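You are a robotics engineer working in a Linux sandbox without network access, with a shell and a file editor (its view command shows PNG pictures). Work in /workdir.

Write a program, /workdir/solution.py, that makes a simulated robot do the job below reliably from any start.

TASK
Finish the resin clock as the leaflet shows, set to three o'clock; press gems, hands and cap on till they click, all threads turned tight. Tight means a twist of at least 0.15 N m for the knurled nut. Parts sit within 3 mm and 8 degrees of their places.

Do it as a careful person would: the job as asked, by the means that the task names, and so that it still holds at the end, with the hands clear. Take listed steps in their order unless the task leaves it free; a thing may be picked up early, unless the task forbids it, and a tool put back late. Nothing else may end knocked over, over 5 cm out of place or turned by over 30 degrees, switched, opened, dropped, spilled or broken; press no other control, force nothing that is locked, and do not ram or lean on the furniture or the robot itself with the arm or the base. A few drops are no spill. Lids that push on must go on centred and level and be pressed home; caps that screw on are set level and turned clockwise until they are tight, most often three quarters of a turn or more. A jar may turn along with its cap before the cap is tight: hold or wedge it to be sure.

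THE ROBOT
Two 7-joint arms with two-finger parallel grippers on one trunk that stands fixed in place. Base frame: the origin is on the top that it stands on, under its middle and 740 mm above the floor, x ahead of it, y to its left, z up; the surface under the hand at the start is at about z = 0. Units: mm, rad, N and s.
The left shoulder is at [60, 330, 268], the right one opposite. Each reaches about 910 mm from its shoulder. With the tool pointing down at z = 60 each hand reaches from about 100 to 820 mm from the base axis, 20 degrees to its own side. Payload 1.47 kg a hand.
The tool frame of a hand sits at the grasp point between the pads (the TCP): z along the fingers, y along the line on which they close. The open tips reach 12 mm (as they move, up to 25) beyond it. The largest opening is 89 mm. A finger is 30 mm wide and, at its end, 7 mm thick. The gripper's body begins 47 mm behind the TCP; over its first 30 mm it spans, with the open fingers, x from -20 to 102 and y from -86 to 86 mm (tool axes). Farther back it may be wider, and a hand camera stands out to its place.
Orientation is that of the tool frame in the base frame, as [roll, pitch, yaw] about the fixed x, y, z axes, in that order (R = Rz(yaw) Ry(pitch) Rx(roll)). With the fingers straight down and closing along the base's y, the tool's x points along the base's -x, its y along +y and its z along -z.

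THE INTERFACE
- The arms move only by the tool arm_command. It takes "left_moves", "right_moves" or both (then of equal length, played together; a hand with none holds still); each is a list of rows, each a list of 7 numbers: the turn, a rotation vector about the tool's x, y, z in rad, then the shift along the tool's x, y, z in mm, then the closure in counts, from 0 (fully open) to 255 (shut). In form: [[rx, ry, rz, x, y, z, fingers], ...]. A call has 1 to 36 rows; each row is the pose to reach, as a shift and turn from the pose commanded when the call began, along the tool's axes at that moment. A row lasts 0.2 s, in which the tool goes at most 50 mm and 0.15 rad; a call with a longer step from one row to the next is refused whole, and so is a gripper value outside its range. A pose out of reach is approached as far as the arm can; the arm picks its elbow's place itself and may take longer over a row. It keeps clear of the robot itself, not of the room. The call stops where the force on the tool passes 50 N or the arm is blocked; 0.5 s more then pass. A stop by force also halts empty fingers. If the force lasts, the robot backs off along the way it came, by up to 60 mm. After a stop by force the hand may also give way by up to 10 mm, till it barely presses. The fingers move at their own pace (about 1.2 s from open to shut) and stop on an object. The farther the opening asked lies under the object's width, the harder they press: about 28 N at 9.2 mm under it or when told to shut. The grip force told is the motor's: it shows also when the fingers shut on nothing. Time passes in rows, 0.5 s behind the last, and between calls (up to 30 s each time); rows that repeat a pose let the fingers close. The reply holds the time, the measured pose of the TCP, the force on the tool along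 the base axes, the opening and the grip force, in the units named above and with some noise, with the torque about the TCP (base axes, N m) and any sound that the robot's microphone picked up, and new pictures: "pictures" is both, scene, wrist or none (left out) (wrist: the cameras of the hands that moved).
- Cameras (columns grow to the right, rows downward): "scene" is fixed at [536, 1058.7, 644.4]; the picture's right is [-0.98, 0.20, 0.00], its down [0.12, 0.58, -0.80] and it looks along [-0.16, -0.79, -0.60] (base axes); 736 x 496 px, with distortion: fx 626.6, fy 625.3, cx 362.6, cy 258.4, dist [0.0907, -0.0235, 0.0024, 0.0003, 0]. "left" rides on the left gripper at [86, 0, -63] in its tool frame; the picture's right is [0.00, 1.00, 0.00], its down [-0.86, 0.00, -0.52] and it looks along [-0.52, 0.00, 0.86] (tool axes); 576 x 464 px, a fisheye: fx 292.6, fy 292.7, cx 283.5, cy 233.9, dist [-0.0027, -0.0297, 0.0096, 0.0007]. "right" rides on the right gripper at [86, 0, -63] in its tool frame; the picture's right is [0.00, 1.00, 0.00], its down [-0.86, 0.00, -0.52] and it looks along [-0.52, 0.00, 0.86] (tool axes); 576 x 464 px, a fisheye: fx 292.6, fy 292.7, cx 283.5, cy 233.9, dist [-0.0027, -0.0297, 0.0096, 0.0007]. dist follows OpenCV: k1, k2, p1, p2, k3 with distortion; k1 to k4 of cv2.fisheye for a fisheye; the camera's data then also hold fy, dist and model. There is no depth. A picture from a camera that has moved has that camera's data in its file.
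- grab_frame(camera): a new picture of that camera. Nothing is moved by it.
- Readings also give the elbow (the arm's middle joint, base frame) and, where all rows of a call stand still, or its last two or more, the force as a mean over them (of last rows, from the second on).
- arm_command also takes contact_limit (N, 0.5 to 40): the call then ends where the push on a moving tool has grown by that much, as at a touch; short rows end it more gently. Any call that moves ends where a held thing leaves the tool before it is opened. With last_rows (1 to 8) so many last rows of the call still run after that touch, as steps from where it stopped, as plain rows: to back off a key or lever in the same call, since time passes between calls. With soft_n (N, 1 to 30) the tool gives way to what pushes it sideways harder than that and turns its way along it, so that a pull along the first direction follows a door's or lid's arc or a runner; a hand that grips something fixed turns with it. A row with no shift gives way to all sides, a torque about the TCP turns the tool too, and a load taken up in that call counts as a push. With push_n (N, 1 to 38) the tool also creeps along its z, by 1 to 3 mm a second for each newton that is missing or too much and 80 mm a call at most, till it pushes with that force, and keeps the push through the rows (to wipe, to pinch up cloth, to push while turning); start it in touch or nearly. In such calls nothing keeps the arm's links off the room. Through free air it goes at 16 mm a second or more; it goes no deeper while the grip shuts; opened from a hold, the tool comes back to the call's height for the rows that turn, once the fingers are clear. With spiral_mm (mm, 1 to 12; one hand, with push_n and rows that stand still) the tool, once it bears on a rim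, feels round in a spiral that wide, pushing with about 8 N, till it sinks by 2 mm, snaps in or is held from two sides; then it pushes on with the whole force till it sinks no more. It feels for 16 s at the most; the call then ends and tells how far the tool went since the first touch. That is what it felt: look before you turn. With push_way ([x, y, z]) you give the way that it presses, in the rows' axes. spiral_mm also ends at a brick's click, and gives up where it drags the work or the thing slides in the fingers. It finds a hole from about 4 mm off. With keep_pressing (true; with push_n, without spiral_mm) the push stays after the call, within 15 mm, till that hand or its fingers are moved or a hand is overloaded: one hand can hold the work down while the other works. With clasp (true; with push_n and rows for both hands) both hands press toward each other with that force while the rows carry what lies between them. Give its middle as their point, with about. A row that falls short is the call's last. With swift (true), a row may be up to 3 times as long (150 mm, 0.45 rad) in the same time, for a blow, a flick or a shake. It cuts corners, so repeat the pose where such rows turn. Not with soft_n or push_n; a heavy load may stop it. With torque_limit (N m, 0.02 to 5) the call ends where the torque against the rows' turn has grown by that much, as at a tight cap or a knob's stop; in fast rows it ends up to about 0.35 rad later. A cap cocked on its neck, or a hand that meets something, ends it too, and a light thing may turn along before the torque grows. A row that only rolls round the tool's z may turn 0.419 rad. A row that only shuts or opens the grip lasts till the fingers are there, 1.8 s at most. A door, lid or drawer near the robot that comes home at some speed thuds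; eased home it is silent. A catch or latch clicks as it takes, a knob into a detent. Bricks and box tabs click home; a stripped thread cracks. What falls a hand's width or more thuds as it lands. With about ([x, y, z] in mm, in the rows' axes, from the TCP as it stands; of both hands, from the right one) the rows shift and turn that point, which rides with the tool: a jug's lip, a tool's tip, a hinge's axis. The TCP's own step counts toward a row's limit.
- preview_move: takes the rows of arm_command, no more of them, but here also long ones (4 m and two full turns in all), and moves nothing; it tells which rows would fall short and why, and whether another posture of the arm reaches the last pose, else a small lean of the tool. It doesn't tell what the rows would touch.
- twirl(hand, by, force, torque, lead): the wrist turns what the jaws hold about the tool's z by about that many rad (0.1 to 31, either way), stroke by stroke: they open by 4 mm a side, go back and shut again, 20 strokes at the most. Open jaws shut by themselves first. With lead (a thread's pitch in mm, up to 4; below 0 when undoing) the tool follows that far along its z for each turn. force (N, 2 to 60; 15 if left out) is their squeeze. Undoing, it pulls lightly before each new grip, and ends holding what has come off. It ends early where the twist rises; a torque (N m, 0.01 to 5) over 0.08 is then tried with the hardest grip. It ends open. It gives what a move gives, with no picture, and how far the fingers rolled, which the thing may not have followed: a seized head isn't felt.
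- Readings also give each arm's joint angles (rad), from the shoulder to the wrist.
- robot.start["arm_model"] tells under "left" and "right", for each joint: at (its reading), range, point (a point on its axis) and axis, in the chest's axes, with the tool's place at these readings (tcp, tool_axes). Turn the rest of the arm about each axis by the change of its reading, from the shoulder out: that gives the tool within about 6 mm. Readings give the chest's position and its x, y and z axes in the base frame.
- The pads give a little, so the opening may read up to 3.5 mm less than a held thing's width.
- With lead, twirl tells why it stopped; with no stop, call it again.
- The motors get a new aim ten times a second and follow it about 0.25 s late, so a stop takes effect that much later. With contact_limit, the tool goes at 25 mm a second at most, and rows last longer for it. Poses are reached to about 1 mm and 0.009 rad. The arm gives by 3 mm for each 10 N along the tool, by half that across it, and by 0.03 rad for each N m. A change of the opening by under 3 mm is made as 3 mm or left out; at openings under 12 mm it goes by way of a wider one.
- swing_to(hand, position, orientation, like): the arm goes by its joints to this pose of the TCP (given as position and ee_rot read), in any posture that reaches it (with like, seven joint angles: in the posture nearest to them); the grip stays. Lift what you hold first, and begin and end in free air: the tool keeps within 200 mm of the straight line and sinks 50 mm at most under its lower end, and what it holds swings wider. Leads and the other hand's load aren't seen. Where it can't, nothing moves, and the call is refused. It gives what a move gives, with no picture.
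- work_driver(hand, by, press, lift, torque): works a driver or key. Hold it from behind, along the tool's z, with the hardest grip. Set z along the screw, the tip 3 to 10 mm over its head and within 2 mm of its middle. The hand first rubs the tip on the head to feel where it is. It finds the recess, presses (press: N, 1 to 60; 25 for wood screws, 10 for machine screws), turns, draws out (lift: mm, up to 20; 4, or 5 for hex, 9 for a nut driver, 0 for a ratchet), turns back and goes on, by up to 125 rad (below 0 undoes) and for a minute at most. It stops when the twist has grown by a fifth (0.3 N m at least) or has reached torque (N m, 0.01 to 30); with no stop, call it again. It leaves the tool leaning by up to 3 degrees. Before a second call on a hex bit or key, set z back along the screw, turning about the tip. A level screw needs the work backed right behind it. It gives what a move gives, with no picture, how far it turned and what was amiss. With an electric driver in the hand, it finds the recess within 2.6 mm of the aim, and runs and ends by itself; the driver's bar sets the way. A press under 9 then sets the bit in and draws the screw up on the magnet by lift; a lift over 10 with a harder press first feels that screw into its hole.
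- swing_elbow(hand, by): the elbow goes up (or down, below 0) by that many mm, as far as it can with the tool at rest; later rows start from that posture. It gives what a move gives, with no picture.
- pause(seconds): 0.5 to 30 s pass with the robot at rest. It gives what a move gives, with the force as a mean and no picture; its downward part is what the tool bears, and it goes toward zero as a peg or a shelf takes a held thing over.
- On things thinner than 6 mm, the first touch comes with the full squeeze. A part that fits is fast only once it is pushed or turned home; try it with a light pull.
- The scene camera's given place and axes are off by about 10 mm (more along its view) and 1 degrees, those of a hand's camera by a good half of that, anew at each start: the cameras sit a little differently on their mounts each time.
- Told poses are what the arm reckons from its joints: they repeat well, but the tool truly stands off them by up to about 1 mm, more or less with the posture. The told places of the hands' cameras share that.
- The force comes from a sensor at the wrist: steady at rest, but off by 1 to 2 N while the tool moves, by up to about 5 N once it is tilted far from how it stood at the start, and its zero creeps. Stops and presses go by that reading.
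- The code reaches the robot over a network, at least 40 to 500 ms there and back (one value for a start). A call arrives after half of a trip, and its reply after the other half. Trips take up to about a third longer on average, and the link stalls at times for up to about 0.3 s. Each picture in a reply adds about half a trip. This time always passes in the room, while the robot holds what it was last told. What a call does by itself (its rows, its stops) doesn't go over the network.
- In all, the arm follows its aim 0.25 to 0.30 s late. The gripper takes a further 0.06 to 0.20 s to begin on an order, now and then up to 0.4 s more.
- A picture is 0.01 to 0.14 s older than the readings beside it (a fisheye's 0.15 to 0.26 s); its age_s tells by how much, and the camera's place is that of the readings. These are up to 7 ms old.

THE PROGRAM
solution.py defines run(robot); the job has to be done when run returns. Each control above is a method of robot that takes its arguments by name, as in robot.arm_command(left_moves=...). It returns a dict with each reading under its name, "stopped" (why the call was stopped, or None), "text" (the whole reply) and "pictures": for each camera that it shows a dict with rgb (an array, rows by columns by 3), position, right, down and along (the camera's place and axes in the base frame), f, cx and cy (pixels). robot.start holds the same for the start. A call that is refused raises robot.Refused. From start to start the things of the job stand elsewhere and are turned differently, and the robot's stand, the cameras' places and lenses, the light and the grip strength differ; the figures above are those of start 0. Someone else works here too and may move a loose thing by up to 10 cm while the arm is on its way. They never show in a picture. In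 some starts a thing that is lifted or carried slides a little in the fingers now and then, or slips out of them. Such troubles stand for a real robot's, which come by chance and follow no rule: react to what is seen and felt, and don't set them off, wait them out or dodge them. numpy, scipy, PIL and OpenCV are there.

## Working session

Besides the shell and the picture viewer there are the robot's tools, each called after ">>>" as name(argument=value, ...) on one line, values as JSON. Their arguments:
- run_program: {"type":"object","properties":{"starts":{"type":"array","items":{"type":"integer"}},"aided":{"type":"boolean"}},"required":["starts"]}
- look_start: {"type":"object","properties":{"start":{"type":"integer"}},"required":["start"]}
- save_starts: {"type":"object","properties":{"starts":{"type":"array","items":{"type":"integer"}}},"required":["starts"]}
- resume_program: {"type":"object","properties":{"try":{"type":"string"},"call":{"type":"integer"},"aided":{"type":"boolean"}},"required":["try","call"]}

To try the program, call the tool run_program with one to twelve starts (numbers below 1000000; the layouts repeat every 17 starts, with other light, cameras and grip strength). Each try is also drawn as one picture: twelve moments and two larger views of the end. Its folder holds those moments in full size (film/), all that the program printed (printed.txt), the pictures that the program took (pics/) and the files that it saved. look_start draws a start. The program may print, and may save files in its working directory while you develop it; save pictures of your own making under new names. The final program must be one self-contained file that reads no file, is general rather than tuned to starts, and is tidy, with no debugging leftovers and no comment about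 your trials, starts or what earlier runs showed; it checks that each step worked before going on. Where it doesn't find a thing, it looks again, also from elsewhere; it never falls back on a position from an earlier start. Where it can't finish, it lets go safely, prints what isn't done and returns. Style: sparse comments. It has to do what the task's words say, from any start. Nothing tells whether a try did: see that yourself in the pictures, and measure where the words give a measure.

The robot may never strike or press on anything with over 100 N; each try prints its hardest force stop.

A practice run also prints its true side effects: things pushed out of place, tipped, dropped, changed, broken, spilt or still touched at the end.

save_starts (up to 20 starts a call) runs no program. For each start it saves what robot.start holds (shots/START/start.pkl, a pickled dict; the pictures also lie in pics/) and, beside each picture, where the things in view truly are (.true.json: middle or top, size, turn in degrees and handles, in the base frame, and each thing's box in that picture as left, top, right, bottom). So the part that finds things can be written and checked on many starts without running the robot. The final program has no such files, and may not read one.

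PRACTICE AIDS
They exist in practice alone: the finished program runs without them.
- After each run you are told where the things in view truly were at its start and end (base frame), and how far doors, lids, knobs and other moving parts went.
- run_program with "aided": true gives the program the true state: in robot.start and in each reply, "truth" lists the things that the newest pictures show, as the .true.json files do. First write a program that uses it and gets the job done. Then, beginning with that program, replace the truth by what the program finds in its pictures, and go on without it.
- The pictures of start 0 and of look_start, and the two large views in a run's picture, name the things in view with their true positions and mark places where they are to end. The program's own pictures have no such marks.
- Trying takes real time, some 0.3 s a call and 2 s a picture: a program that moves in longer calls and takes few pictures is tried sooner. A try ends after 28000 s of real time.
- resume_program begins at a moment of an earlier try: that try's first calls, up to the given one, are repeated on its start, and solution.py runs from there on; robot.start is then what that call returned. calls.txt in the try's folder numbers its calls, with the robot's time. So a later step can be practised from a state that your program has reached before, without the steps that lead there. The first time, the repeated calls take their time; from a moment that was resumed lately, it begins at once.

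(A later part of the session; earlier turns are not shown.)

View /workdir/v/scenes0.png

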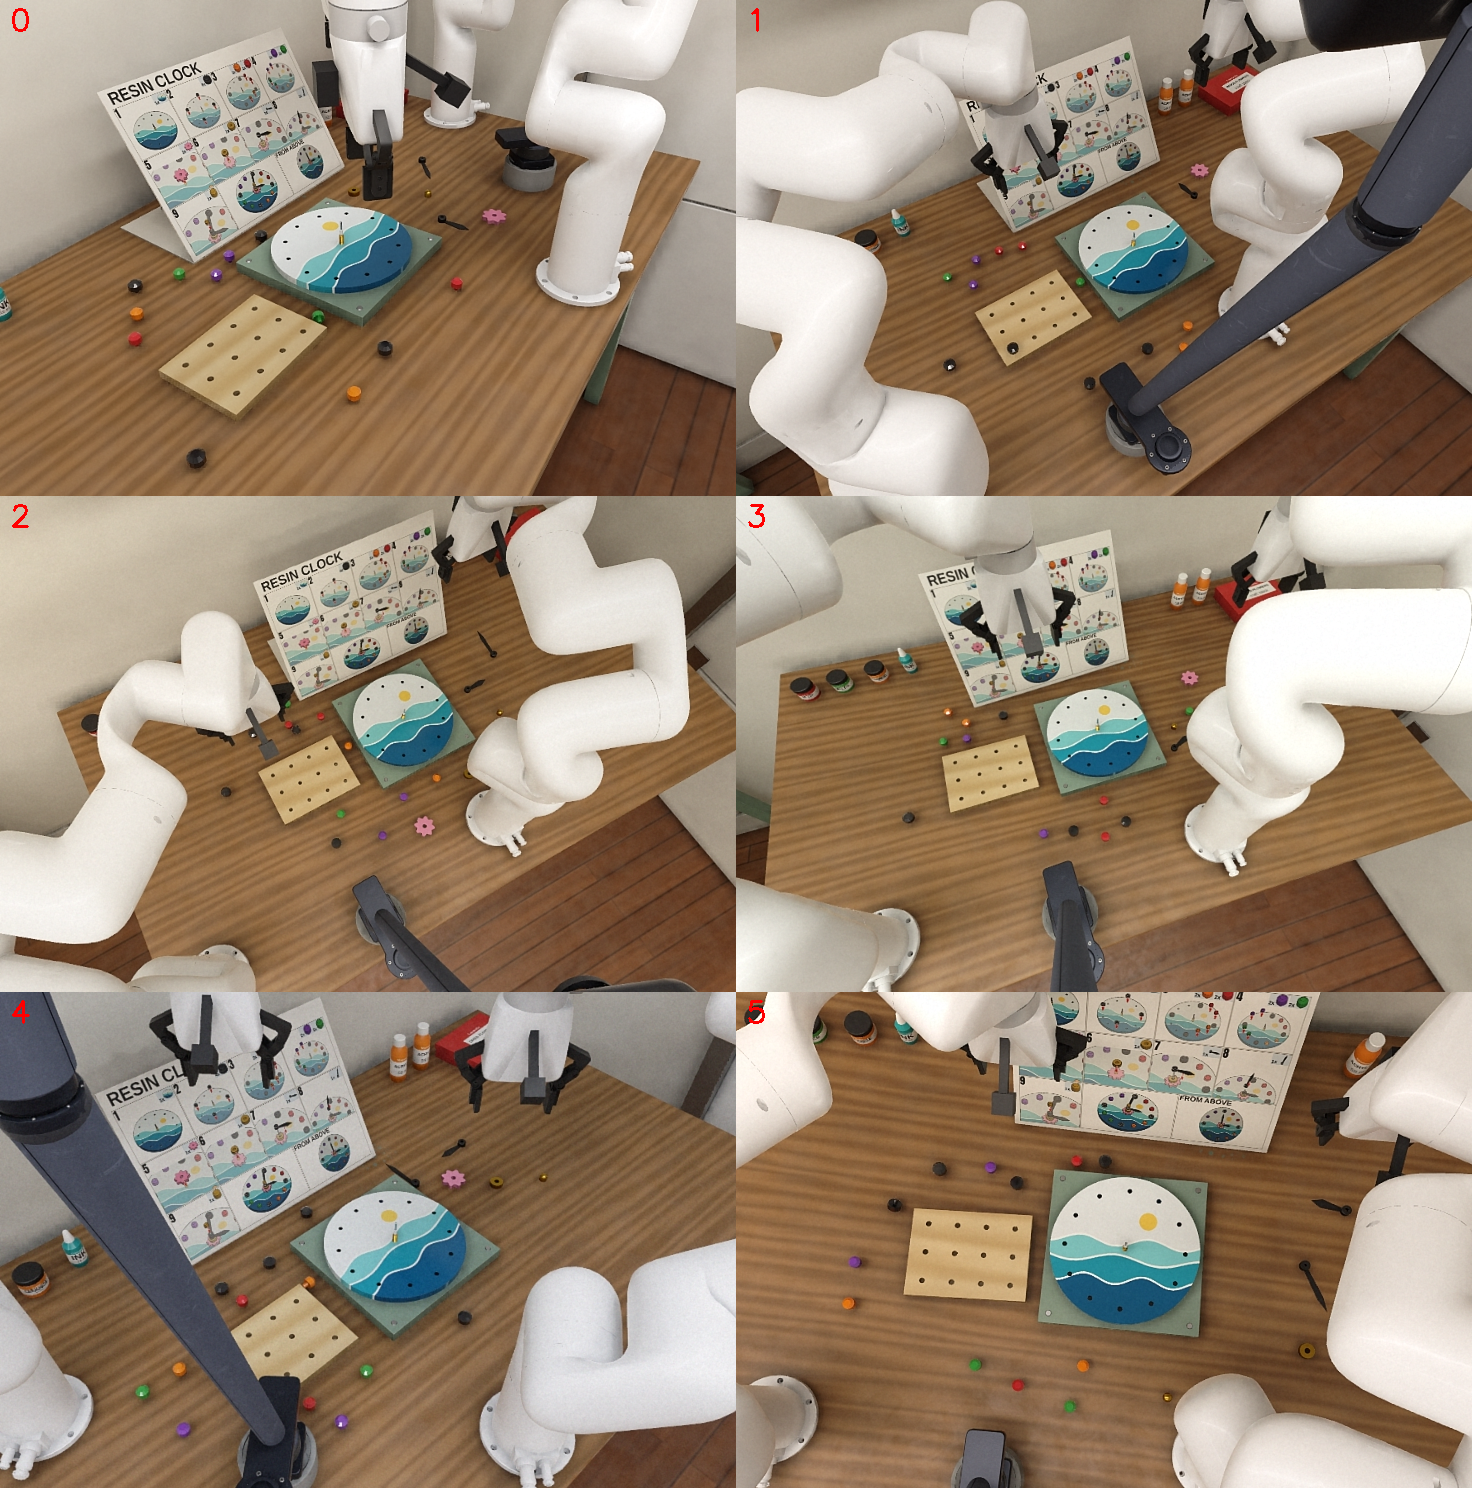

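View /workdir/v/leaf0.png

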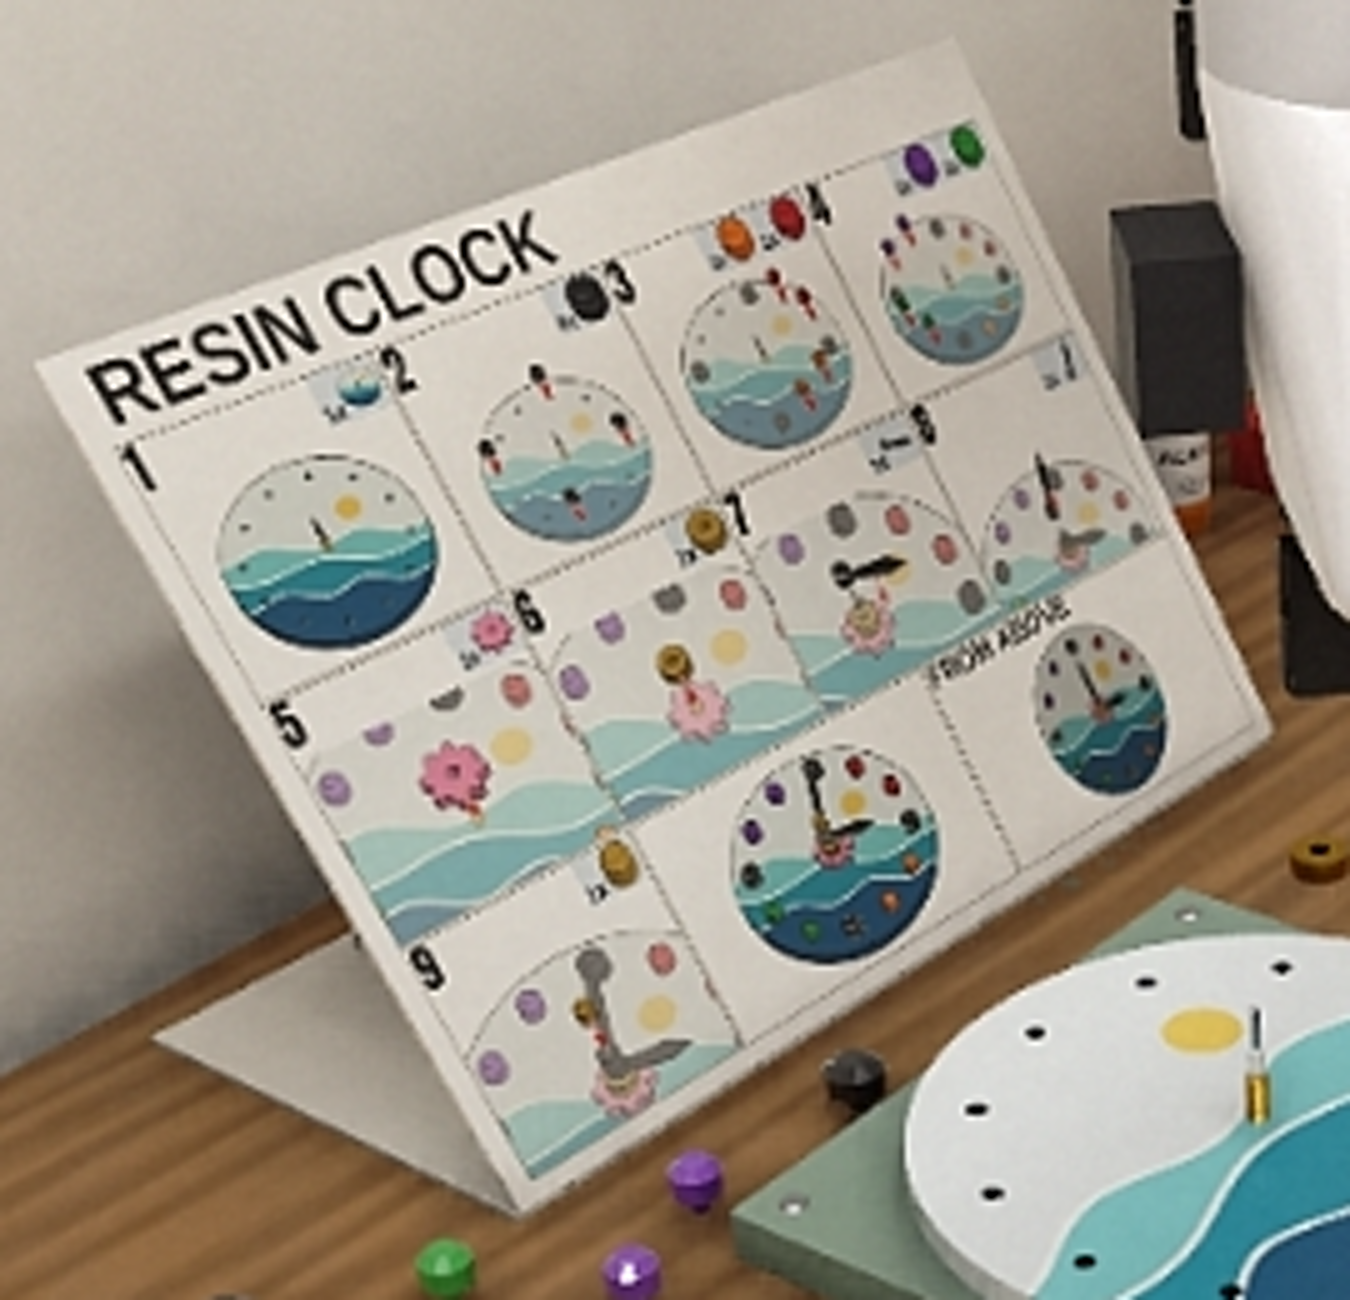

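View /workdir/v/scenes1.png

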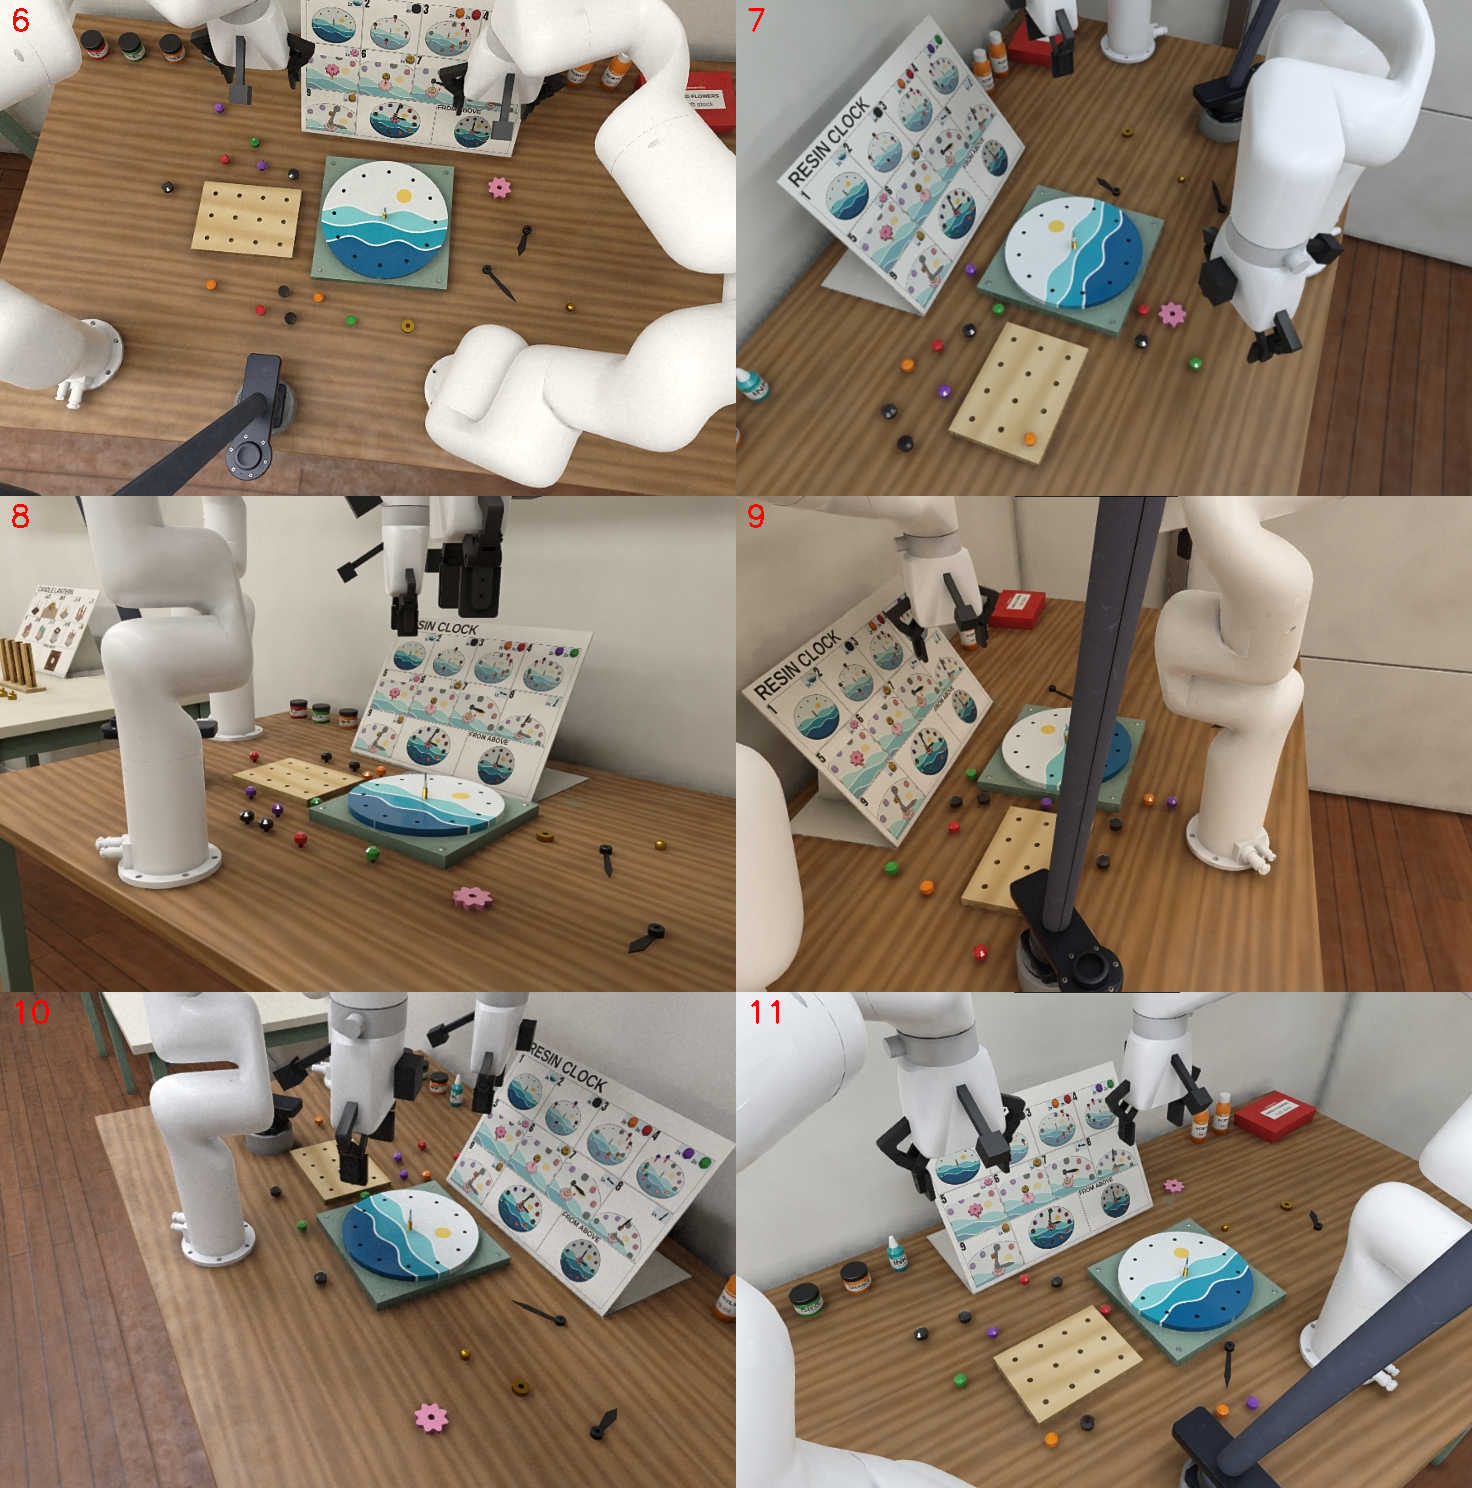

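View /workdir/v/scenes2.png

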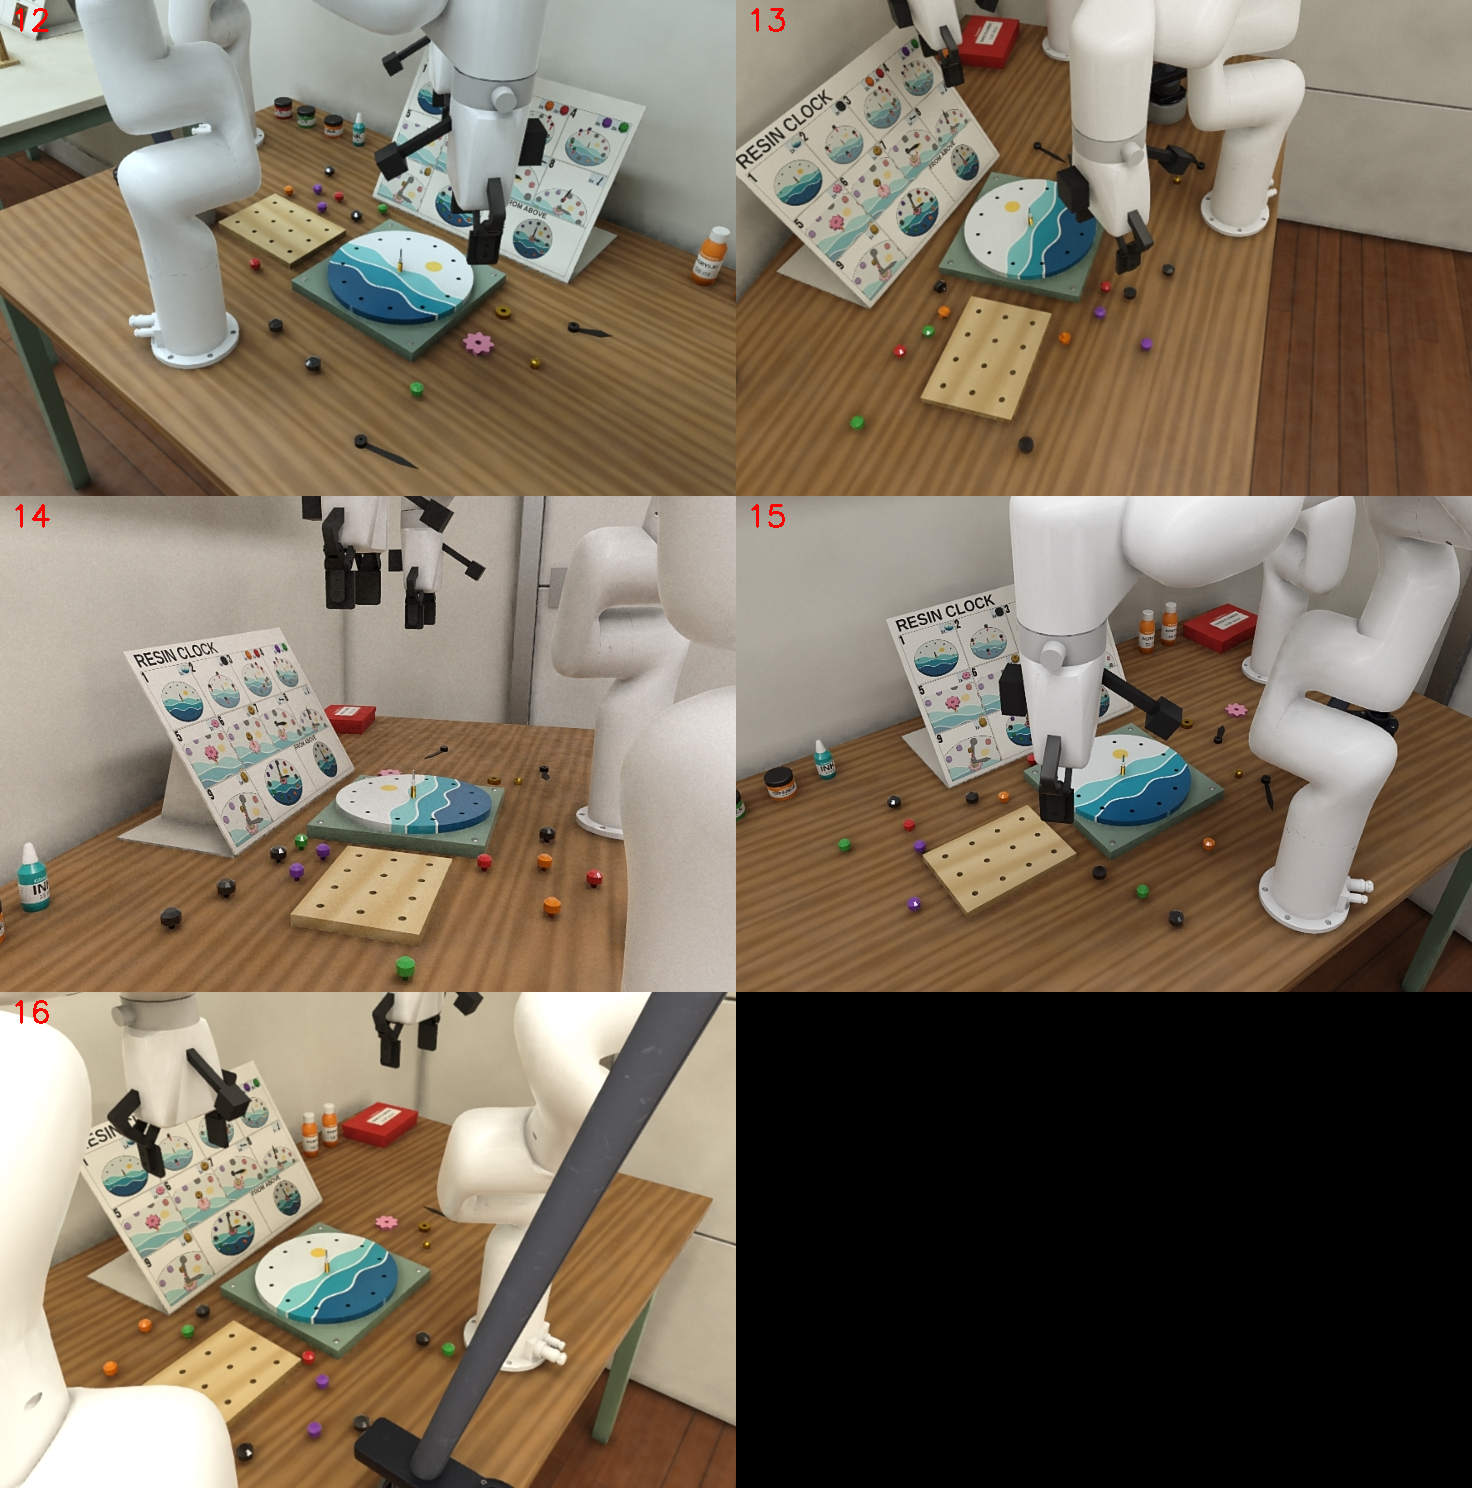

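```bash
cd /workdir; python3 -c "
import json,pickle
for s in range(17):
    d=pickle.load(open(f'shots/{s}/start.pkl','rb'))
    print('---',s,d['left_position'],d['left_ee_rot'],d['right_position'],d['right_ee_rot'],d['pictures']['scene']['position'],d['chest position'])
    t=json.load(open(f'shots/{s}/pics/000_scene.true.json'))
    print('  '+'; '.join('%s %d,%d,%d t%d'%(x['name'].replace(' gem',''),*x['centre'],x['tilt']) for x in t['things']))
"
```

```text
--- 0 [421.0, 428.8, 298.7] [-3.142, 0.0, 3.142] [387.3, 55.0, 310.8] [3.142, 0.0, -3.14] [ 536.  1058.7  644.4] [0.1, -0.0, 267.9]
  pink rosette 119,124,4 t0; red 254,310,11 t0; red 739,336,11 t0; black 750,211,11 t0; orange 741,281,11 t0; orange 455,501,11 t0; black 651,558,11 t0; green 479,343,9 t90; green 684,194,11 t0; black 398,429,11 t0; purple 604,160,11 t0; purple 626,209,11 t0; black 548,110,11 t0; knurled nut 356,-21,5 t0; hour hand 199,129,5 t0; minute hand 189,-88,5 t0
--- 1 [389.8, -37.6, 282.0] [-3.14, 0.0, -3.14] [404.2, -483.0, 305.5] [3.141, 0.0, 3.142] [-230.1  208.4  910.9] [0.2, -0.1, 267.9]
  pink rosette 426,-507,4 t0; red 457,-25,11 t0; red 475,24,11 t0; black 283,222,11 t0; orange 99,-201,11 t0; orange 66,-164,11 t0; black 244,109,17 t0; green 471,145,11 t0; green 304,-80,11 t0; black 106,24,11 t0; purple 424,108,11 t0; purple 480,75,11 t0; black 103,-105,11 t0; knurled nut 226,-503,5 t0; hour hand 393,-442,5 t0; minute hand 198,-650,5 t0
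--- 2 [389.5, 47.8, 280.8] [-3.142, 0.002, -3.14] [468.5, -442.3, 336.2] [3.141, 0.0, 3.14] [ -17.1   64.1 1068.6] [0.2, -0.1, 267.9]
  pink rosette 118,-183,4 t0; red 465,-105,11 t0; red 482,-29,11 t0; black 504,54,11 t0; orange 199,-264,11 t0; orange 366,-126,11 t0; black 464,-39,11 t90; green 534,-49,11 t0; green 231,-33,11 t0; black 402,167,11 t0; purple 197,-176,11 t0; purple 145,-90,11 t0; black 179,6,11 t0; knurled nut 173,-338,5 t0; hour hand 359,-481,5 t0; minute hand 446,-572,5 t0
--- 3 [387.9, -54.7, 317.2] [-3.141, -0.002, -3.141] [405.6, -513.5, 284.8] [-3.138, 0.001, -3.14] [-91.2 -22.2 776.7] [0.1, -0.0, 268.0]
  pink rosette 451,-453,4 t0; red 118,-108,11 t0; red 194,-130,11 t0; black 286,267,11 t0; orange 486,119,11 t0; orange 530,154,11 t0; black 481,32,11 t0; green 353,-405,11 t0; green 450,177,11 t0; black 134,-159,11 t0; purple 441,124,11 t0; purple 164,11,11 t0; black 150,-49,11 t0; knurled nut 367,-485,5 t0; hour hand 282,-354,5 t0; minute hand 278,-551,5 t0
--- 4 [383.2, 80.0, 344.6] [3.141, 0.0, 3.141] [405.7, -298.7, 295.8] [-3.14, -0.002, -3.141] [-345.  -134.8  856.7] [-0.1, -0.2, 268.0]
  pink rosette 557,-257,4 t0; red 84,-31,11 t0; red 257,90,11 t0; black 453,7,11 t0; orange 133,160,11 t0; orange 299,-10,9 t90; black 280,126,11 t0; green 138,-109,11 t0; green 95,203,11 t0; black 238,-258,11 t0; purple 59,-78,11 t0; purple 41,134,11 t0; black 336,57,11 t0; knurled nut 549,-336,5 t0; hour hand 644,-261,5 t0; minute hand 569,-161,5 t0
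--- 5 [540.6, -10.0, 265.4] [3.142, 0.0, 3.14] [487.2, -452.0, 255.3] [3.141, -0.002, -3.142] [ 131.8 -144.7 1067.3] [-0.1, -0.2, 268.0]
  pink rosette 352,-555,4 t0; red 137,-26,11 t0; red 504,-80,11 t0; black 457,13,11 t0; orange 239,249,11 t0; orange 175,-122,11 t0; black 404,204,12 t141; green 113,-108,11 t0; green 162,43,11 t0; black 469,141,11 t0; purple 304,250,11 t0; purple 480,59,11 t0; black 508,-126,11 t0; knurled nut 231,-464,5 t0; hour hand 468,-497,5 t0; minute hand 334,-475,5 t0
--- 6 [461.9, 30.9, 303.1] [-3.142, 0.0, -3.142] [450.7, -317.0, 285.0] [3.142, 0.0, -3.142] [ -65.2 -175.  1053.9] [-0.0, -0.1, 268.1]
  pink rosette 454,-386,4 t0; red 165,38,11 t0; red 461,153,11 t0; black 204,1,11 t0; orange 204,134,11 t0; orange 199,-64,11 t0; black 391,253,11 t0; green 162,-128,11 t0; green 506,102,11 t180; black 442,15,11 t0; purple 458,81,9 t90; purple 574,184,11 t0; black 155,-19,11 t0; knurled nut 163,-230,5 t0; hour hand 348,-435,5 t0; minute hand 260,-393,5 t0
--- 7 [347.1, 527.7, 254.9] [-3.141, 0.0, -3.142] [387.8, 55.6, 329.4] [3.142, 0.0, -3.142] [646.5 807.4 867.3] [-0.0, -0.0, 268.0]
  pink rosette 318,366,4 t0; red 360,343,11 t0; red 681,268,11 t0; black 388,393,11 t0; orange 603,471,17 t0; orange 731,282,11 t0; black 629,262,11 t0; green 331,461,11 t0; green 574,244,11 t0; black 763,401,11 t0; purple 693,347,11 t0; purple 591,149,11 t0; black 773,343,11 t0; knurled nut 192,-61,5 t0; hour hand 291,57,5 t0; minute hand 112,166,5 t0
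--- 8 [389.5, -41.0, 278.9] [-3.14, 0.001, 3.138] [384.1, -538.7, 352.1] [-3.14, 0.002, -3.141] [  257.5 -1142.    386. ] [-0.0, 0.1, 268.0]
  pink rosette 428,-443,4 t0; red 124,120,11 t0; red 224,-280,11 t0; black 315,52,11 t0; orange 361,13,11 t0; orange 334,-17,11 t0; black 142,-193,11 t0; green 319,-334,11 t0; green 245,-147,11 t0; black 173,-224,11 t0; purple 137,-86,11 t0; purple 186,-168,11 t0; black 263,113,11 t0; knurled nut 569,-270,5 t0; hour hand 587,-532,5 t0; minute hand 625,-350,5 t0
--- 9 [458.5, -64.4, 234.9] [-3.142, 0.0, -3.14] [404.4, -427.8, 327.1] [-3.142, -0.002, -3.14] [-369.7  169.5  670.4] [-0.0, -0.1, 268.1]
  pink rosette 541,-586,4 t0; red 67,76,11 t0; red 297,28,11 t0; black 351,5,11 t0; orange 189,-271,11 t0; orange 203,101,11 t0; black 168,-194,11 t0; green 405,-43,11 t0; green 264,133,11 t0; black 112,-135,11 t0; purple 164,-301,11 t0; purple 269,-121,11 t0; black 335,-37,11 t0; knurled nut 577,-443,5 t0; hour hand 302,-539,5 t0; minute hand 566,-317,5 t0
--- 10 [456.7, -74.1, 234.8] [-3.141, 0.0, -3.141] [378.2, -452.8, 330.9] [3.141, -0.002, -3.141] [  585.1 -1033.2   722.3] [-0.1, 0.1, 268.1]
  pink rosette 505,-558,4 t0; red 315,84,11 t0; red 396,62,11 t0; black 234,109,11 t0; orange 70,106,11 t0; orange 354,-22,11 t0; black 195,-66,17 t0; green 184,-250,11 t0; green 262,-129,11 t0; black 94,-170,11 t0; purple 310,-35,11 t0; purple 281,22,11 t0; black 267,-365,11 t0; knurled nut 608,-469,5 t0; hour hand 720,-484,5 t0; minute hand 611,-312,5 t0
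--- 11 [372.5, 121.4, 353.9] [-3.142, 0.0, -3.141] [413.8, -205.7, 286.1] [-3.14, 0.0, 3.142] [-187.8  308.4  747.6] [0.1, -0.1, 268.2]
  pink rosette 547,-402,4 t0; red 481,9,11 t0; red 338,-66,11 t0; black 462,134,11 t0; orange 85,-93,11 t0; orange 189,133,11 t0; black 181,78,11 t0; green 352,194,11 t0; green 69,-46,11 t0; black 443,-35,11 t0; purple 69,-139,11 t0; purple 405,112,11 t0; black 470,207,11 t0; knurled nut 361,-549,5 t0; hour hand 300,-564,5 t0; minute hand 142,-164,5 t0
--- 12 [458.2, -57.1, 234.6] [-3.142, 0.0, 3.142] [414.7, -489.0, 295.4] [3.141, 0.002, -3.142] [  254.4 -1078.7   691.2] [-0.2, 0.2, 268.2]
  pink rosette 477,-366,4 t0; red 136,-163,11 t0; red 284,53,11 t0; black 234,-403,11 t0; orange 186,80,11 t0; black 268,156,11 t0; green 373,-458,11 t0; green 366,3,11 t0; black 177,-320,11 t0; purple 243,83,11 t0; purple 251,15,11 t0; black 315,-18,11 t0; knurled nut 530,-298,5 t0; hour hand 651,-342,5 t0; minute hand 324,-553,5 t0; spindle cap 549,-410,7 t0
--- 13 [430.4, 475.0, 280.3] [3.141, 0.0, -3.14] [462.6, 4.4, 267.9] [-3.142, 0.0, -3.142] [681.5 897.9 838. ] [-0.1, 0.0, 267.9]
  pink rosette 165,12,4 t0; red 703,314,11 t0; red 366,368,11 t0; black 253,391,11 t0; orange 473,421,11 t180; orange 620,277,8 t53; black 605,228,11 t90; green 653,303,11 t0; green 791,398,11 t0; black 602,549,11 t0; purple 401,409,11 t0; purple 368,497,11 t0; black 337,400,11 t0; knurled nut 265,99,5 t0; hour hand 37,170,5 t0; minute hand 283,5,5 t0
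--- 14 [385.6, -67.9, 339.0] [-3.142, 0.0, 3.141] [404.8, -496.9, 283.2] [-3.141, 0.0, 3.141] [132.  673.2 364.5] [0.0, 0.1, 268.0]
  pink rosette 447,-459,4 t0; red 231,-111,11 t0; red 102,-106,11 t0; black 489,-59,11 t0; orange 147,-19,11 t0; orange 159,-135,11 t0; black 507,46,11 t0; green 270,141,11 t0; green 476,-103,11 t0; black 529,124,11 t0; purple 446,-16,11 t0; purple 436,-82,11 t0; black 160,-231,11 t0; knurled nut 261,-478,5 t0; hour hand 178,-553,5 t0; minute hand 399,-634,5 t0
--- 15 [373.9, 520.2, 347.2] [-3.142, 0.0, -3.142] [462.8, -9.0, 339.3] [-3.142, 0.0, -3.141] [ 270.2 1023.2  780.1] [0.0, 0.1, 268.0]
  pink rosette 140,-152,4 t0; red 516,78,11 t0; red 676,274,11 t0; black 360,335,11 t0; orange 542,187,11 t0; orange 196,250,11 t0; black 595,195,11 t0; green 292,361,11 t0; green 758,330,11 t0; black 720,223,11 t0; purple 613,428,11 t0; purple 643,318,11 t0; black 242,403,11 t0; knurled nut 239,-89,5 t0; hour hand 173,-69,5 t0; minute hand 92,100,5 t0
--- 16 [387.1, -57.8, 327.7] [3.141, 0.0, 3.142] [325.2, -437.1, 364.5] [-3.141, 0.0, -3.142] [-214.5  380.7  682.3] [0.0, 0.1, 268.0]
  pink rosette 394,-488,4 t0; red 256,158,11 t0; red 265,-115,11 t0; black 155,-248,11 t0; orange 472,67,11 t0; orange 509,-18,11 t0; black 219,54,11 t0; green 113,-252,11 t0; green 447,-47,11 t0; black 466,-92,11 t0; purple 173,-22,11 t0; purple 219,-91,11 t0; black 131,-67,11 t0; knurled nut 328,-519,5 t0; hour hand 281,-684,5 t0; minute hand 332,-586,5 t0
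```

>>> look_start(start=13)

```text
t: 0.0
left_position: [430.4, 475.0, 280.3]
left_ee_rot: [3.141, 0.0, -3.14]
left_wrist_force: [0.0, 0.0, 0.0]
left_wrist_torque: [0.0, 0.0, 0.0]
left_finger_gap: 88.7
left_grip_force: 0.0
left_joint angles: [-1.26, -0.391, 0.763, 2.161, 0.279, 1.281, 2.525]
left_elbow: [71.0, 246.0, 553.1]
right_position: [462.6, 4.4, 267.9]
right_ee_rot: [-3.142, 0.0, -3.142]
right_wrist_force: [0.0, 0.0, 0.0]
right_wrist_torque: [0.0, 0.0, 0.0]
right_finger_gap: 88.7
right_grip_force: 0.1
right_joint angles: [0.543, 0.159, 0.162, 1.733, -0.026, 1.25, -2.429]
right_elbow: [139.0, -272.0, 549.0]
chest position: [-0.1, 0.0, 267.9]
chest axes: [[1.0, 0.0002, 0.0], [-0.0002, 1.0, 0.0], [0.0, 0.0, 1.0]]
pictures: runs/002_start13/pics/000_scene.png, runs/002_start13/pics/000_right.png, runs/002_start13/pics/000_left.png
```

View /workdir/runs/002_start13/pics/000_left.png

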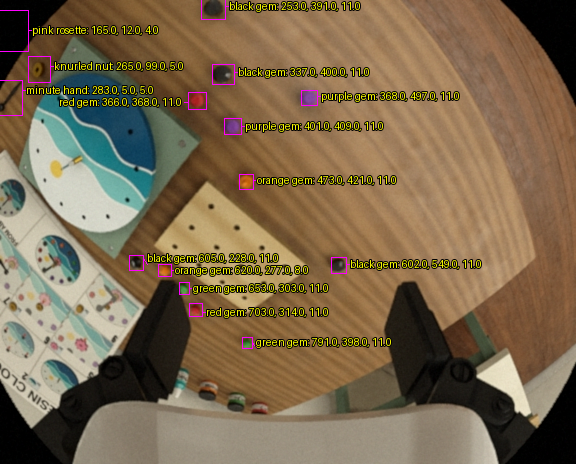

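```bash
cd /workdir; ls -R runs pics; python3 -c "
import json
for s in range(17):
  for c in ('scene','left','right'):
    t=json.load(open(f'shots/{s}/pics/000_{c}.true.json'))
    for x in t['things']:
        if 'cap' in x['name'] or (x['tilt']!=0 and c=='scene') or x['centre'][2]>12 and c=='scene': print(s,c,x)
"
```

```text
pics:

runs:
002_start13

runs/002_start13:
pics

runs/002_start13/pics:
000_left.json
000_left.png
000_right.json
000_right.png
000_scene.json
000_scene.png
0 scene {'name': 'green gem', 'centre': [479.0, 343.0, 9.0], 'size': [18.0, 18.0, 21.0], 'yaw': -178.0, 'tilt': 90, 'foot_top_z': [-1.0, 19.0], 'box': [312, 310, 325, 324]}
1 scene {'name': 'black gem', 'centre': [244.0, 109.0, 17.0], 'size': [22.0, 22.0, 21.0], 'yaw': -90.0, 'tilt': 0, 'foot_top_z': [6.0, 27.0], 'box': [270, 342, 283, 355]}
2 scene {'name': 'black gem', 'centre': [464.0, -39.0, 11.0], 'size': [22.0, 22.0, 21.0], 'yaw': -133.0, 'tilt': 90, 'foot_top_z': [-5.0, 26.0], 'box': [291, 229, 301, 239]}
4 scene {'name': 'orange gem', 'centre': [299.0, -10.0, 9.0], 'size': [18.0, 18.0, 21.0], 'yaw': 45.0, 'tilt': 90, 'foot_top_z': [-3.0, 21.0], 'box': [302, 284, 316, 296]}
5 scene {'name': 'black gem', 'centre': [404.0, 204.0, 12.0], 'size': [22.0, 22.0, 21.0], 'yaw': -112.0, 'tilt': 141, 'foot_top_z': [-4.0, 28.0], 'box': [151, 206, 166, 220]}
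6 scene {'name': 'green gem', 'centre': [506.0, 102.0, 11.0], 'size': [18.0, 18.0, 21.0], 'yaw': 122.0, 'tilt': 180, 'foot_top_z': [0.0, 21.0], 'box': [250, 138, 260, 148]}
6 scene {'name': 'purple gem', 'centre': [458.0, 81.0, 9.0], 'size': [18.0, 18.0, 21.0], 'yaw': -86.0, 'tilt': 90, 'foot_top_z': [-4.0, 22.0], 'box': [257, 159, 267, 171]}
7 scene {'name': 'orange gem', 'centre': [603.0, 471.0, 17.0], 'size': [18.0, 18.0, 21.0], 'yaw': 87.0, 'tilt': 0, 'foot_top_z': [6.0, 27.0], 'box': [288, 432, 301, 447]}
10 scene {'name': 'black gem', 'centre': [195.0, -66.0, 17.0], 'size': [22.0, 22.0, 21.0], 'yaw': -29.0, 'tilt': 0, 'foot_top_z': [6.0, 27.0]}
12 scene {'name': 'spindle cap', 'centre': [549.0, -410.0, 7.0], 'size': [14.0, 14.0, 13.0], 'yaw': -123.0, 'tilt': 0, 'foot_top_z': [0.0, 13.0], 'box': [530, 358, 541, 370]}
12 left {'name': 'spindle cap', 'centre': [549.0, -410.0, 7.0], 'size': [14.0, 14.0, 13.0], 'yaw': -123.0, 'tilt': 0, 'foot_top_z': [0.0, 13.0], 'box': [47, 227, 56, 238]}
12 right {'name': 'spindle cap', 'centre': [549.0, -410.0, 7.0], 'size': [14.0, 14.0, 13.0], 'yaw': -123.0, 'tilt': 0, 'foot_top_z': [0.0, 13.0], 'box': [334, 229, 345, 240]}
13 scene {'name': 'orange gem', 'centre': [473.0, 421.0, 11.0], 'size': [18.0, 18.0, 21.0], 'yaw': -4.0, 'tilt': 180, 'foot_top_z': [0.0, 21.0], 'box': [323, 332, 334, 344]}
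13 scene {'name': 'orange gem', 'centre': [620.0, 277.0, 8.0], 'size': [18.0, 18.0, 21.0], 'yaw': 115.0, 'tilt': 53, 'foot_top_z': [-6.0, 23.0], 'box': [201, 306, 214, 319]}
13 scene {'name': 'black gem', 'centre': [605.0, 228.0, 11.0], 'size': [22.0, 22.0, 21.0], 'yaw': -154.0, 'tilt': 90, 'foot_top_z': [-2.0, 23.0], 'box': [197, 280, 211, 293]}
```

```bash
cd /workdir; cat > solution.py <<'EOF'
import os, sys, time, pickle
import numpy as np
from scipy.spatial.transform import Rotation as Rot

def down(yaw=0.0, tilt=0.0):
    R = Rot.from_euler('z', yaw).as_matrix() @ np.diag([-1., 1., -1.])
    return R @ Rot.from_euler('y', tilt).as_matrix()

class B:
    def __init__(s, robot):
        s.r = robot; s.last = robot.start; s.fing = {'left': 0, 'right': 0}
    def pose(s, h):
        return np.array(s.last[h + '_position']), Rot.from_euler('xyz', s.last[h + '_ee_rot']).as_matrix()
    def move(s, h, p, R, pics='none', step=40, fing=None, **kw):
        p0, R0 = s.pose(h)
        if fing is not None: s.fing[h] = fing
        d = R0.T @ (np.array(p, float) - p0); w = Rot.from_matrix(R0.T @ R).as_rotvec()
        n = int(max(1, np.ceil(np.linalg.norm(d) / step), np.ceil(np.linalg.norm(w) / 0.13)))
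        rows = [list(w * k / n) + list(d * k / n) + [s.fing[h]] for k in range(1, n + 1)]
        rows += [rows[-1]] * 2
        s.last = s.r.arm_command(**{h + '_moves': rows}, pictures=pics, **kw)
        p1, R1 = s.pose(h)
        print(h, 'move', np.round(p, 1), 'err', np.round(p1 - p, 1), np.round(Rot.from_matrix(R1 @ R.T).as_rotvec(), 3), s.last['stopped'], s.last['t'])
        return s.last
    def look(s, h, target, dist, yaw, elev=np.pi / 2):
        """camera axis through target"""
        R = down(yaw, 0)
        tilt = np.arctan2(.517, .856) - (np.pi / 2 - elev)
        R = down(yaw, tilt)
        ax = R @ np.array([-.517, 0, .856])
        cam = np.array(target, float) - ax * dist
        return s.move(h, cam - R @ np.array([86., 0, -63]), R, pics='wrist')

def run(robot):
    print(os.getcwd(), sys.executable, os.listdir('.'), os.path.exists('/workdir/shots'))
    print([m for m in dir(robot) if not m.startswith('_')])
    b = B(robot)
    h = 'left'
    b.move('right', [300, -250, 300], down())
    b.move(h, [430, 250, 300], down(), pics='both')
    print(b.last['text'])
    print(b.last.keys())
    b.look(h, [440, 200, 30], 300, -0.9)
    b.look(h, [440, 200, 30], 220, -0.9)
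    b.move(h, [430, 250, 300], down(-0.9), pics='both')
    b.move(h, [473, 421, 200], down(0), pics='wrist')
    b.move(h, [473, 421, 80], down(0), pics='wrist')
    b.move(h, [473, 421, 40], down(0), pics='wrist')
    b.move(h, [401, 409, 40], down(0), pics='wrist')
    b.move(h, [401, 409, 100], down(0), pics='wrist')
    b.move(h, [600, 270, 100], down(0), pics='wrist')
    b.move(h, [530, 380, 150], down(0), pics='wrist')
    b.move(h, [400, 450, 300], down(0))
    h = 'right'
    b.move(h, [283, 5, 200], down(0), pics='wrist')
    b.move(h, [283, 5, 70], down(0), pics='wrist')
    b.move(h, [265, 99, 50], down(0), pics='wrist')
    b.move(h, [165, 12, 50], down(0.5), pics='wrist')
    b.move(h, [165, 100, 150], down(1), pics='wrist')
    print(b.last['text'])
EOF
```

```text
(no output)
```

>>> run_program(starts=[13], aided=true)

```text
start 13: the program ran to its end; ended at 41 s after 18 calls; force stops 0; side effects: none; picture: runs/003_start13/film.png
truly, at the start (base frame, mm): pink rosette middle [165.0, 12.0, 4.0], turned -163.0 degrees; red gem middle [703.0, 314.0, 11.0], turned -98.0 degrees; red gem middle [366.0, 368.0, 11.0], turned 60.0 degrees; black gem middle [253.0, 391.0, 11.0], turned 102.0 degrees; orange gem middle [473.0, 421.0, 11.0], turned -4.0 degrees; orange gem middle [620.0, 277.0, 8.0], turned 115.0 degrees; black gem middle [605.0, 228.0, 11.0], turned -154.0 degrees; green gem middle [653.0, 303.0, 11.0], turned -4.0 degrees; green gem middle [791.0, 398.0, 11.0], turned -17.0 degrees; black gem middle [602.0, 549.0, 11.0], turned 56.0 degrees; purple gem middle [401.0, 409.0, 11.0], turned 66.0 degrees; purple gem middle [368.0, 497.0, 11.0], turned 45.0 degrees; black gem middle [337.0, 400.0, 11.0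], turned 179.0 degrees; knurled nut middle [265.0, 99.0, 5.0], turned -116.0 degrees; hour hand middle [37.0, 170.0, 5.0], turned -92.0 degrees; minute hand middle [283.0, 5.0, 5.0], turned 21.0 degrees
truly, at the end (base frame, mm): pink rosette middle [165.0, 12.0, 4.0], turned -163.0 degrees; red gem middle [703.0, 314.0, 11.0], turned -98.0 degrees; red gem middle [366.0, 368.0, 11.0], turned 60.0 degrees; black gem middle [253.0, 391.0, 11.0], turned 102.0 degrees; orange gem middle [473.0, 421.0, 11.0], turned -4.0 degrees; orange gem middle [620.0, 277.0, 8.0], turned 115.0 degrees; black gem middle [605.0, 228.0, 11.0], turned -154.0 degrees; green gem middle [653.0, 303.0, 11.0], turned -4.0 degrees; green gem middle [791.0, 398.0, 11.0], turned -17.0 degrees; black gem middle [602.0, 549.0, 11.0], turned 56.0 degrees; purple gem middle [401.0, 409.0, 11.0], turned 66.0 degrees; purple gem middle [368.0, 497.0, 11.0], turned 45.0 degrees; black gem middle [337.0, 400.0, 11.0], turned 179.0 degrees; knurled nut middle [265.0, 99.0, 5.0], turned -116.0 degrees; hour hand middle [37.0, 170.0, 5.0], turned -92.0 degrees; minute hand middle [283.0, 5.0, 5.0], turned 21.0 degrees
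e', 'left_wrist_torque', 'left_finger_gap', 'left_grip_force', 'left_joint angles', 'left_elbow', 'right_position', 'right_ee_rot', 'right_wrist_force', 'right_mean force', 'right_wrist_torque', 'right_finger_gap', 'right_grip_force', 'right_joint angles', 'right_elbow', "left joints allow a turn about the tool's z of", 'chest position', 'chest axes', 'truth', 'pictures'])
left move [465.5 167.8 231.6] err [ 1.  -0.1 -0.5] [-0.003 -0.    -0.005] None 8.2
left move [465.5 167.8 151.6] err [-0.5 -0.1  0.2] [ 0.     0.004 -0.003] None 9.9
left move [430 250 300] err [-1.3 -0.3  0.3] [ 0.001 -0.006  0.002] None 12.2
left move [473 421 200] err [-0.4  0.6 -0.6] [0.004 0.003 0.002] None 15.0
left move [473 421  80] err [ 0.4 -0.8  0.3] [0.001 0.    0.002] None 16.9
left move [473 421  40] err [ 0.1  0.5 -0.4] [0.001 0.    0.004] None 18.5
left move [401 409  40] err [-0.1  0.5  0.6] [-0.007  0.002 -0.006] None 20.2
left move [401 409 100] err [-0.5 -1.2 -0.2] [-0.001 -0.005  0.004] None 22.0
left move [600 270 100] err [ 0.1  0.5 -1.2] [0.002 0.002 0.001] None 26.0
left move [530 380 150] err [-0.2 -0.1 -0.1] [0.002 0.    0.001] None 28.1
left move [400 450 300] err [0.2 0.8 0.2] [0.002 0.002 0.001] None 30.5
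right move [283   5 200] err [-0.1  0.4  0.4] [0.    0.    0.002] None 33.1
right move [283   5  70] err [-0.8 -1.  -0.3] [ 0. -0. -0.] None 35.2
right move [265  99  50] err [ 0.6 -0.2 -0.6] [ 0. -0. -0.] None 37.1
right move [165  12  50] err [0.1 0.  0.2] [ 0.001 -0.001 -0.   ] None 39.1
right move [165 100 150] err [  0.4 -44.3 -50.9] [ 0.     0.    -0.254] None 40.6
t: 40.6
left_position: [400.5, 450.7, 300.2]
left_ee_rot: [3.138, 0.0, -3.141]
left_wrist_force: [0.1, -0.2, 0.1]
left_wrist_torque: [0.03, 0.02, 0.0]
left_finger_gap: 88.7
left_grip_force: 0.0
left_joint angles: [-1.726, -0.909, 0.934, 2.169, 0.686, 1.611, 2.142]
left_elbow: [134.1, 127.1, 472.9]
right_position: [165.4, 55.7, 99.1]
right_ee_rot: [3.141, 0.0, -2.396]
right_wrist_force: [-0.3, 0.3, -0.1]
right_wrist_torque: [-0.05, -0.02, 0.01]
right_finger_gap: 88.7
right_grip_force: 0.1
right_joint angles: [0.668, -0.023, 0.637, 2.475, 0.019, 0.686, -2.595]
right_elbow: [69.0, -282.9, 562.0]
right hand out of reach, approached as far as the arm can: row 3 (row 3: the arm would meet the other arm; short by 35.0 mm and 0.122 rad)
right joints allow a turn about the tool's z of: [5.585, -0.349]
chest position: [-0.1, 0.0, 267.9]
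chest axes: [[1.0, 0.0, 0.0], [0.0, 1.0, 0.0], [0.0, 0.0, 1.0]]
```

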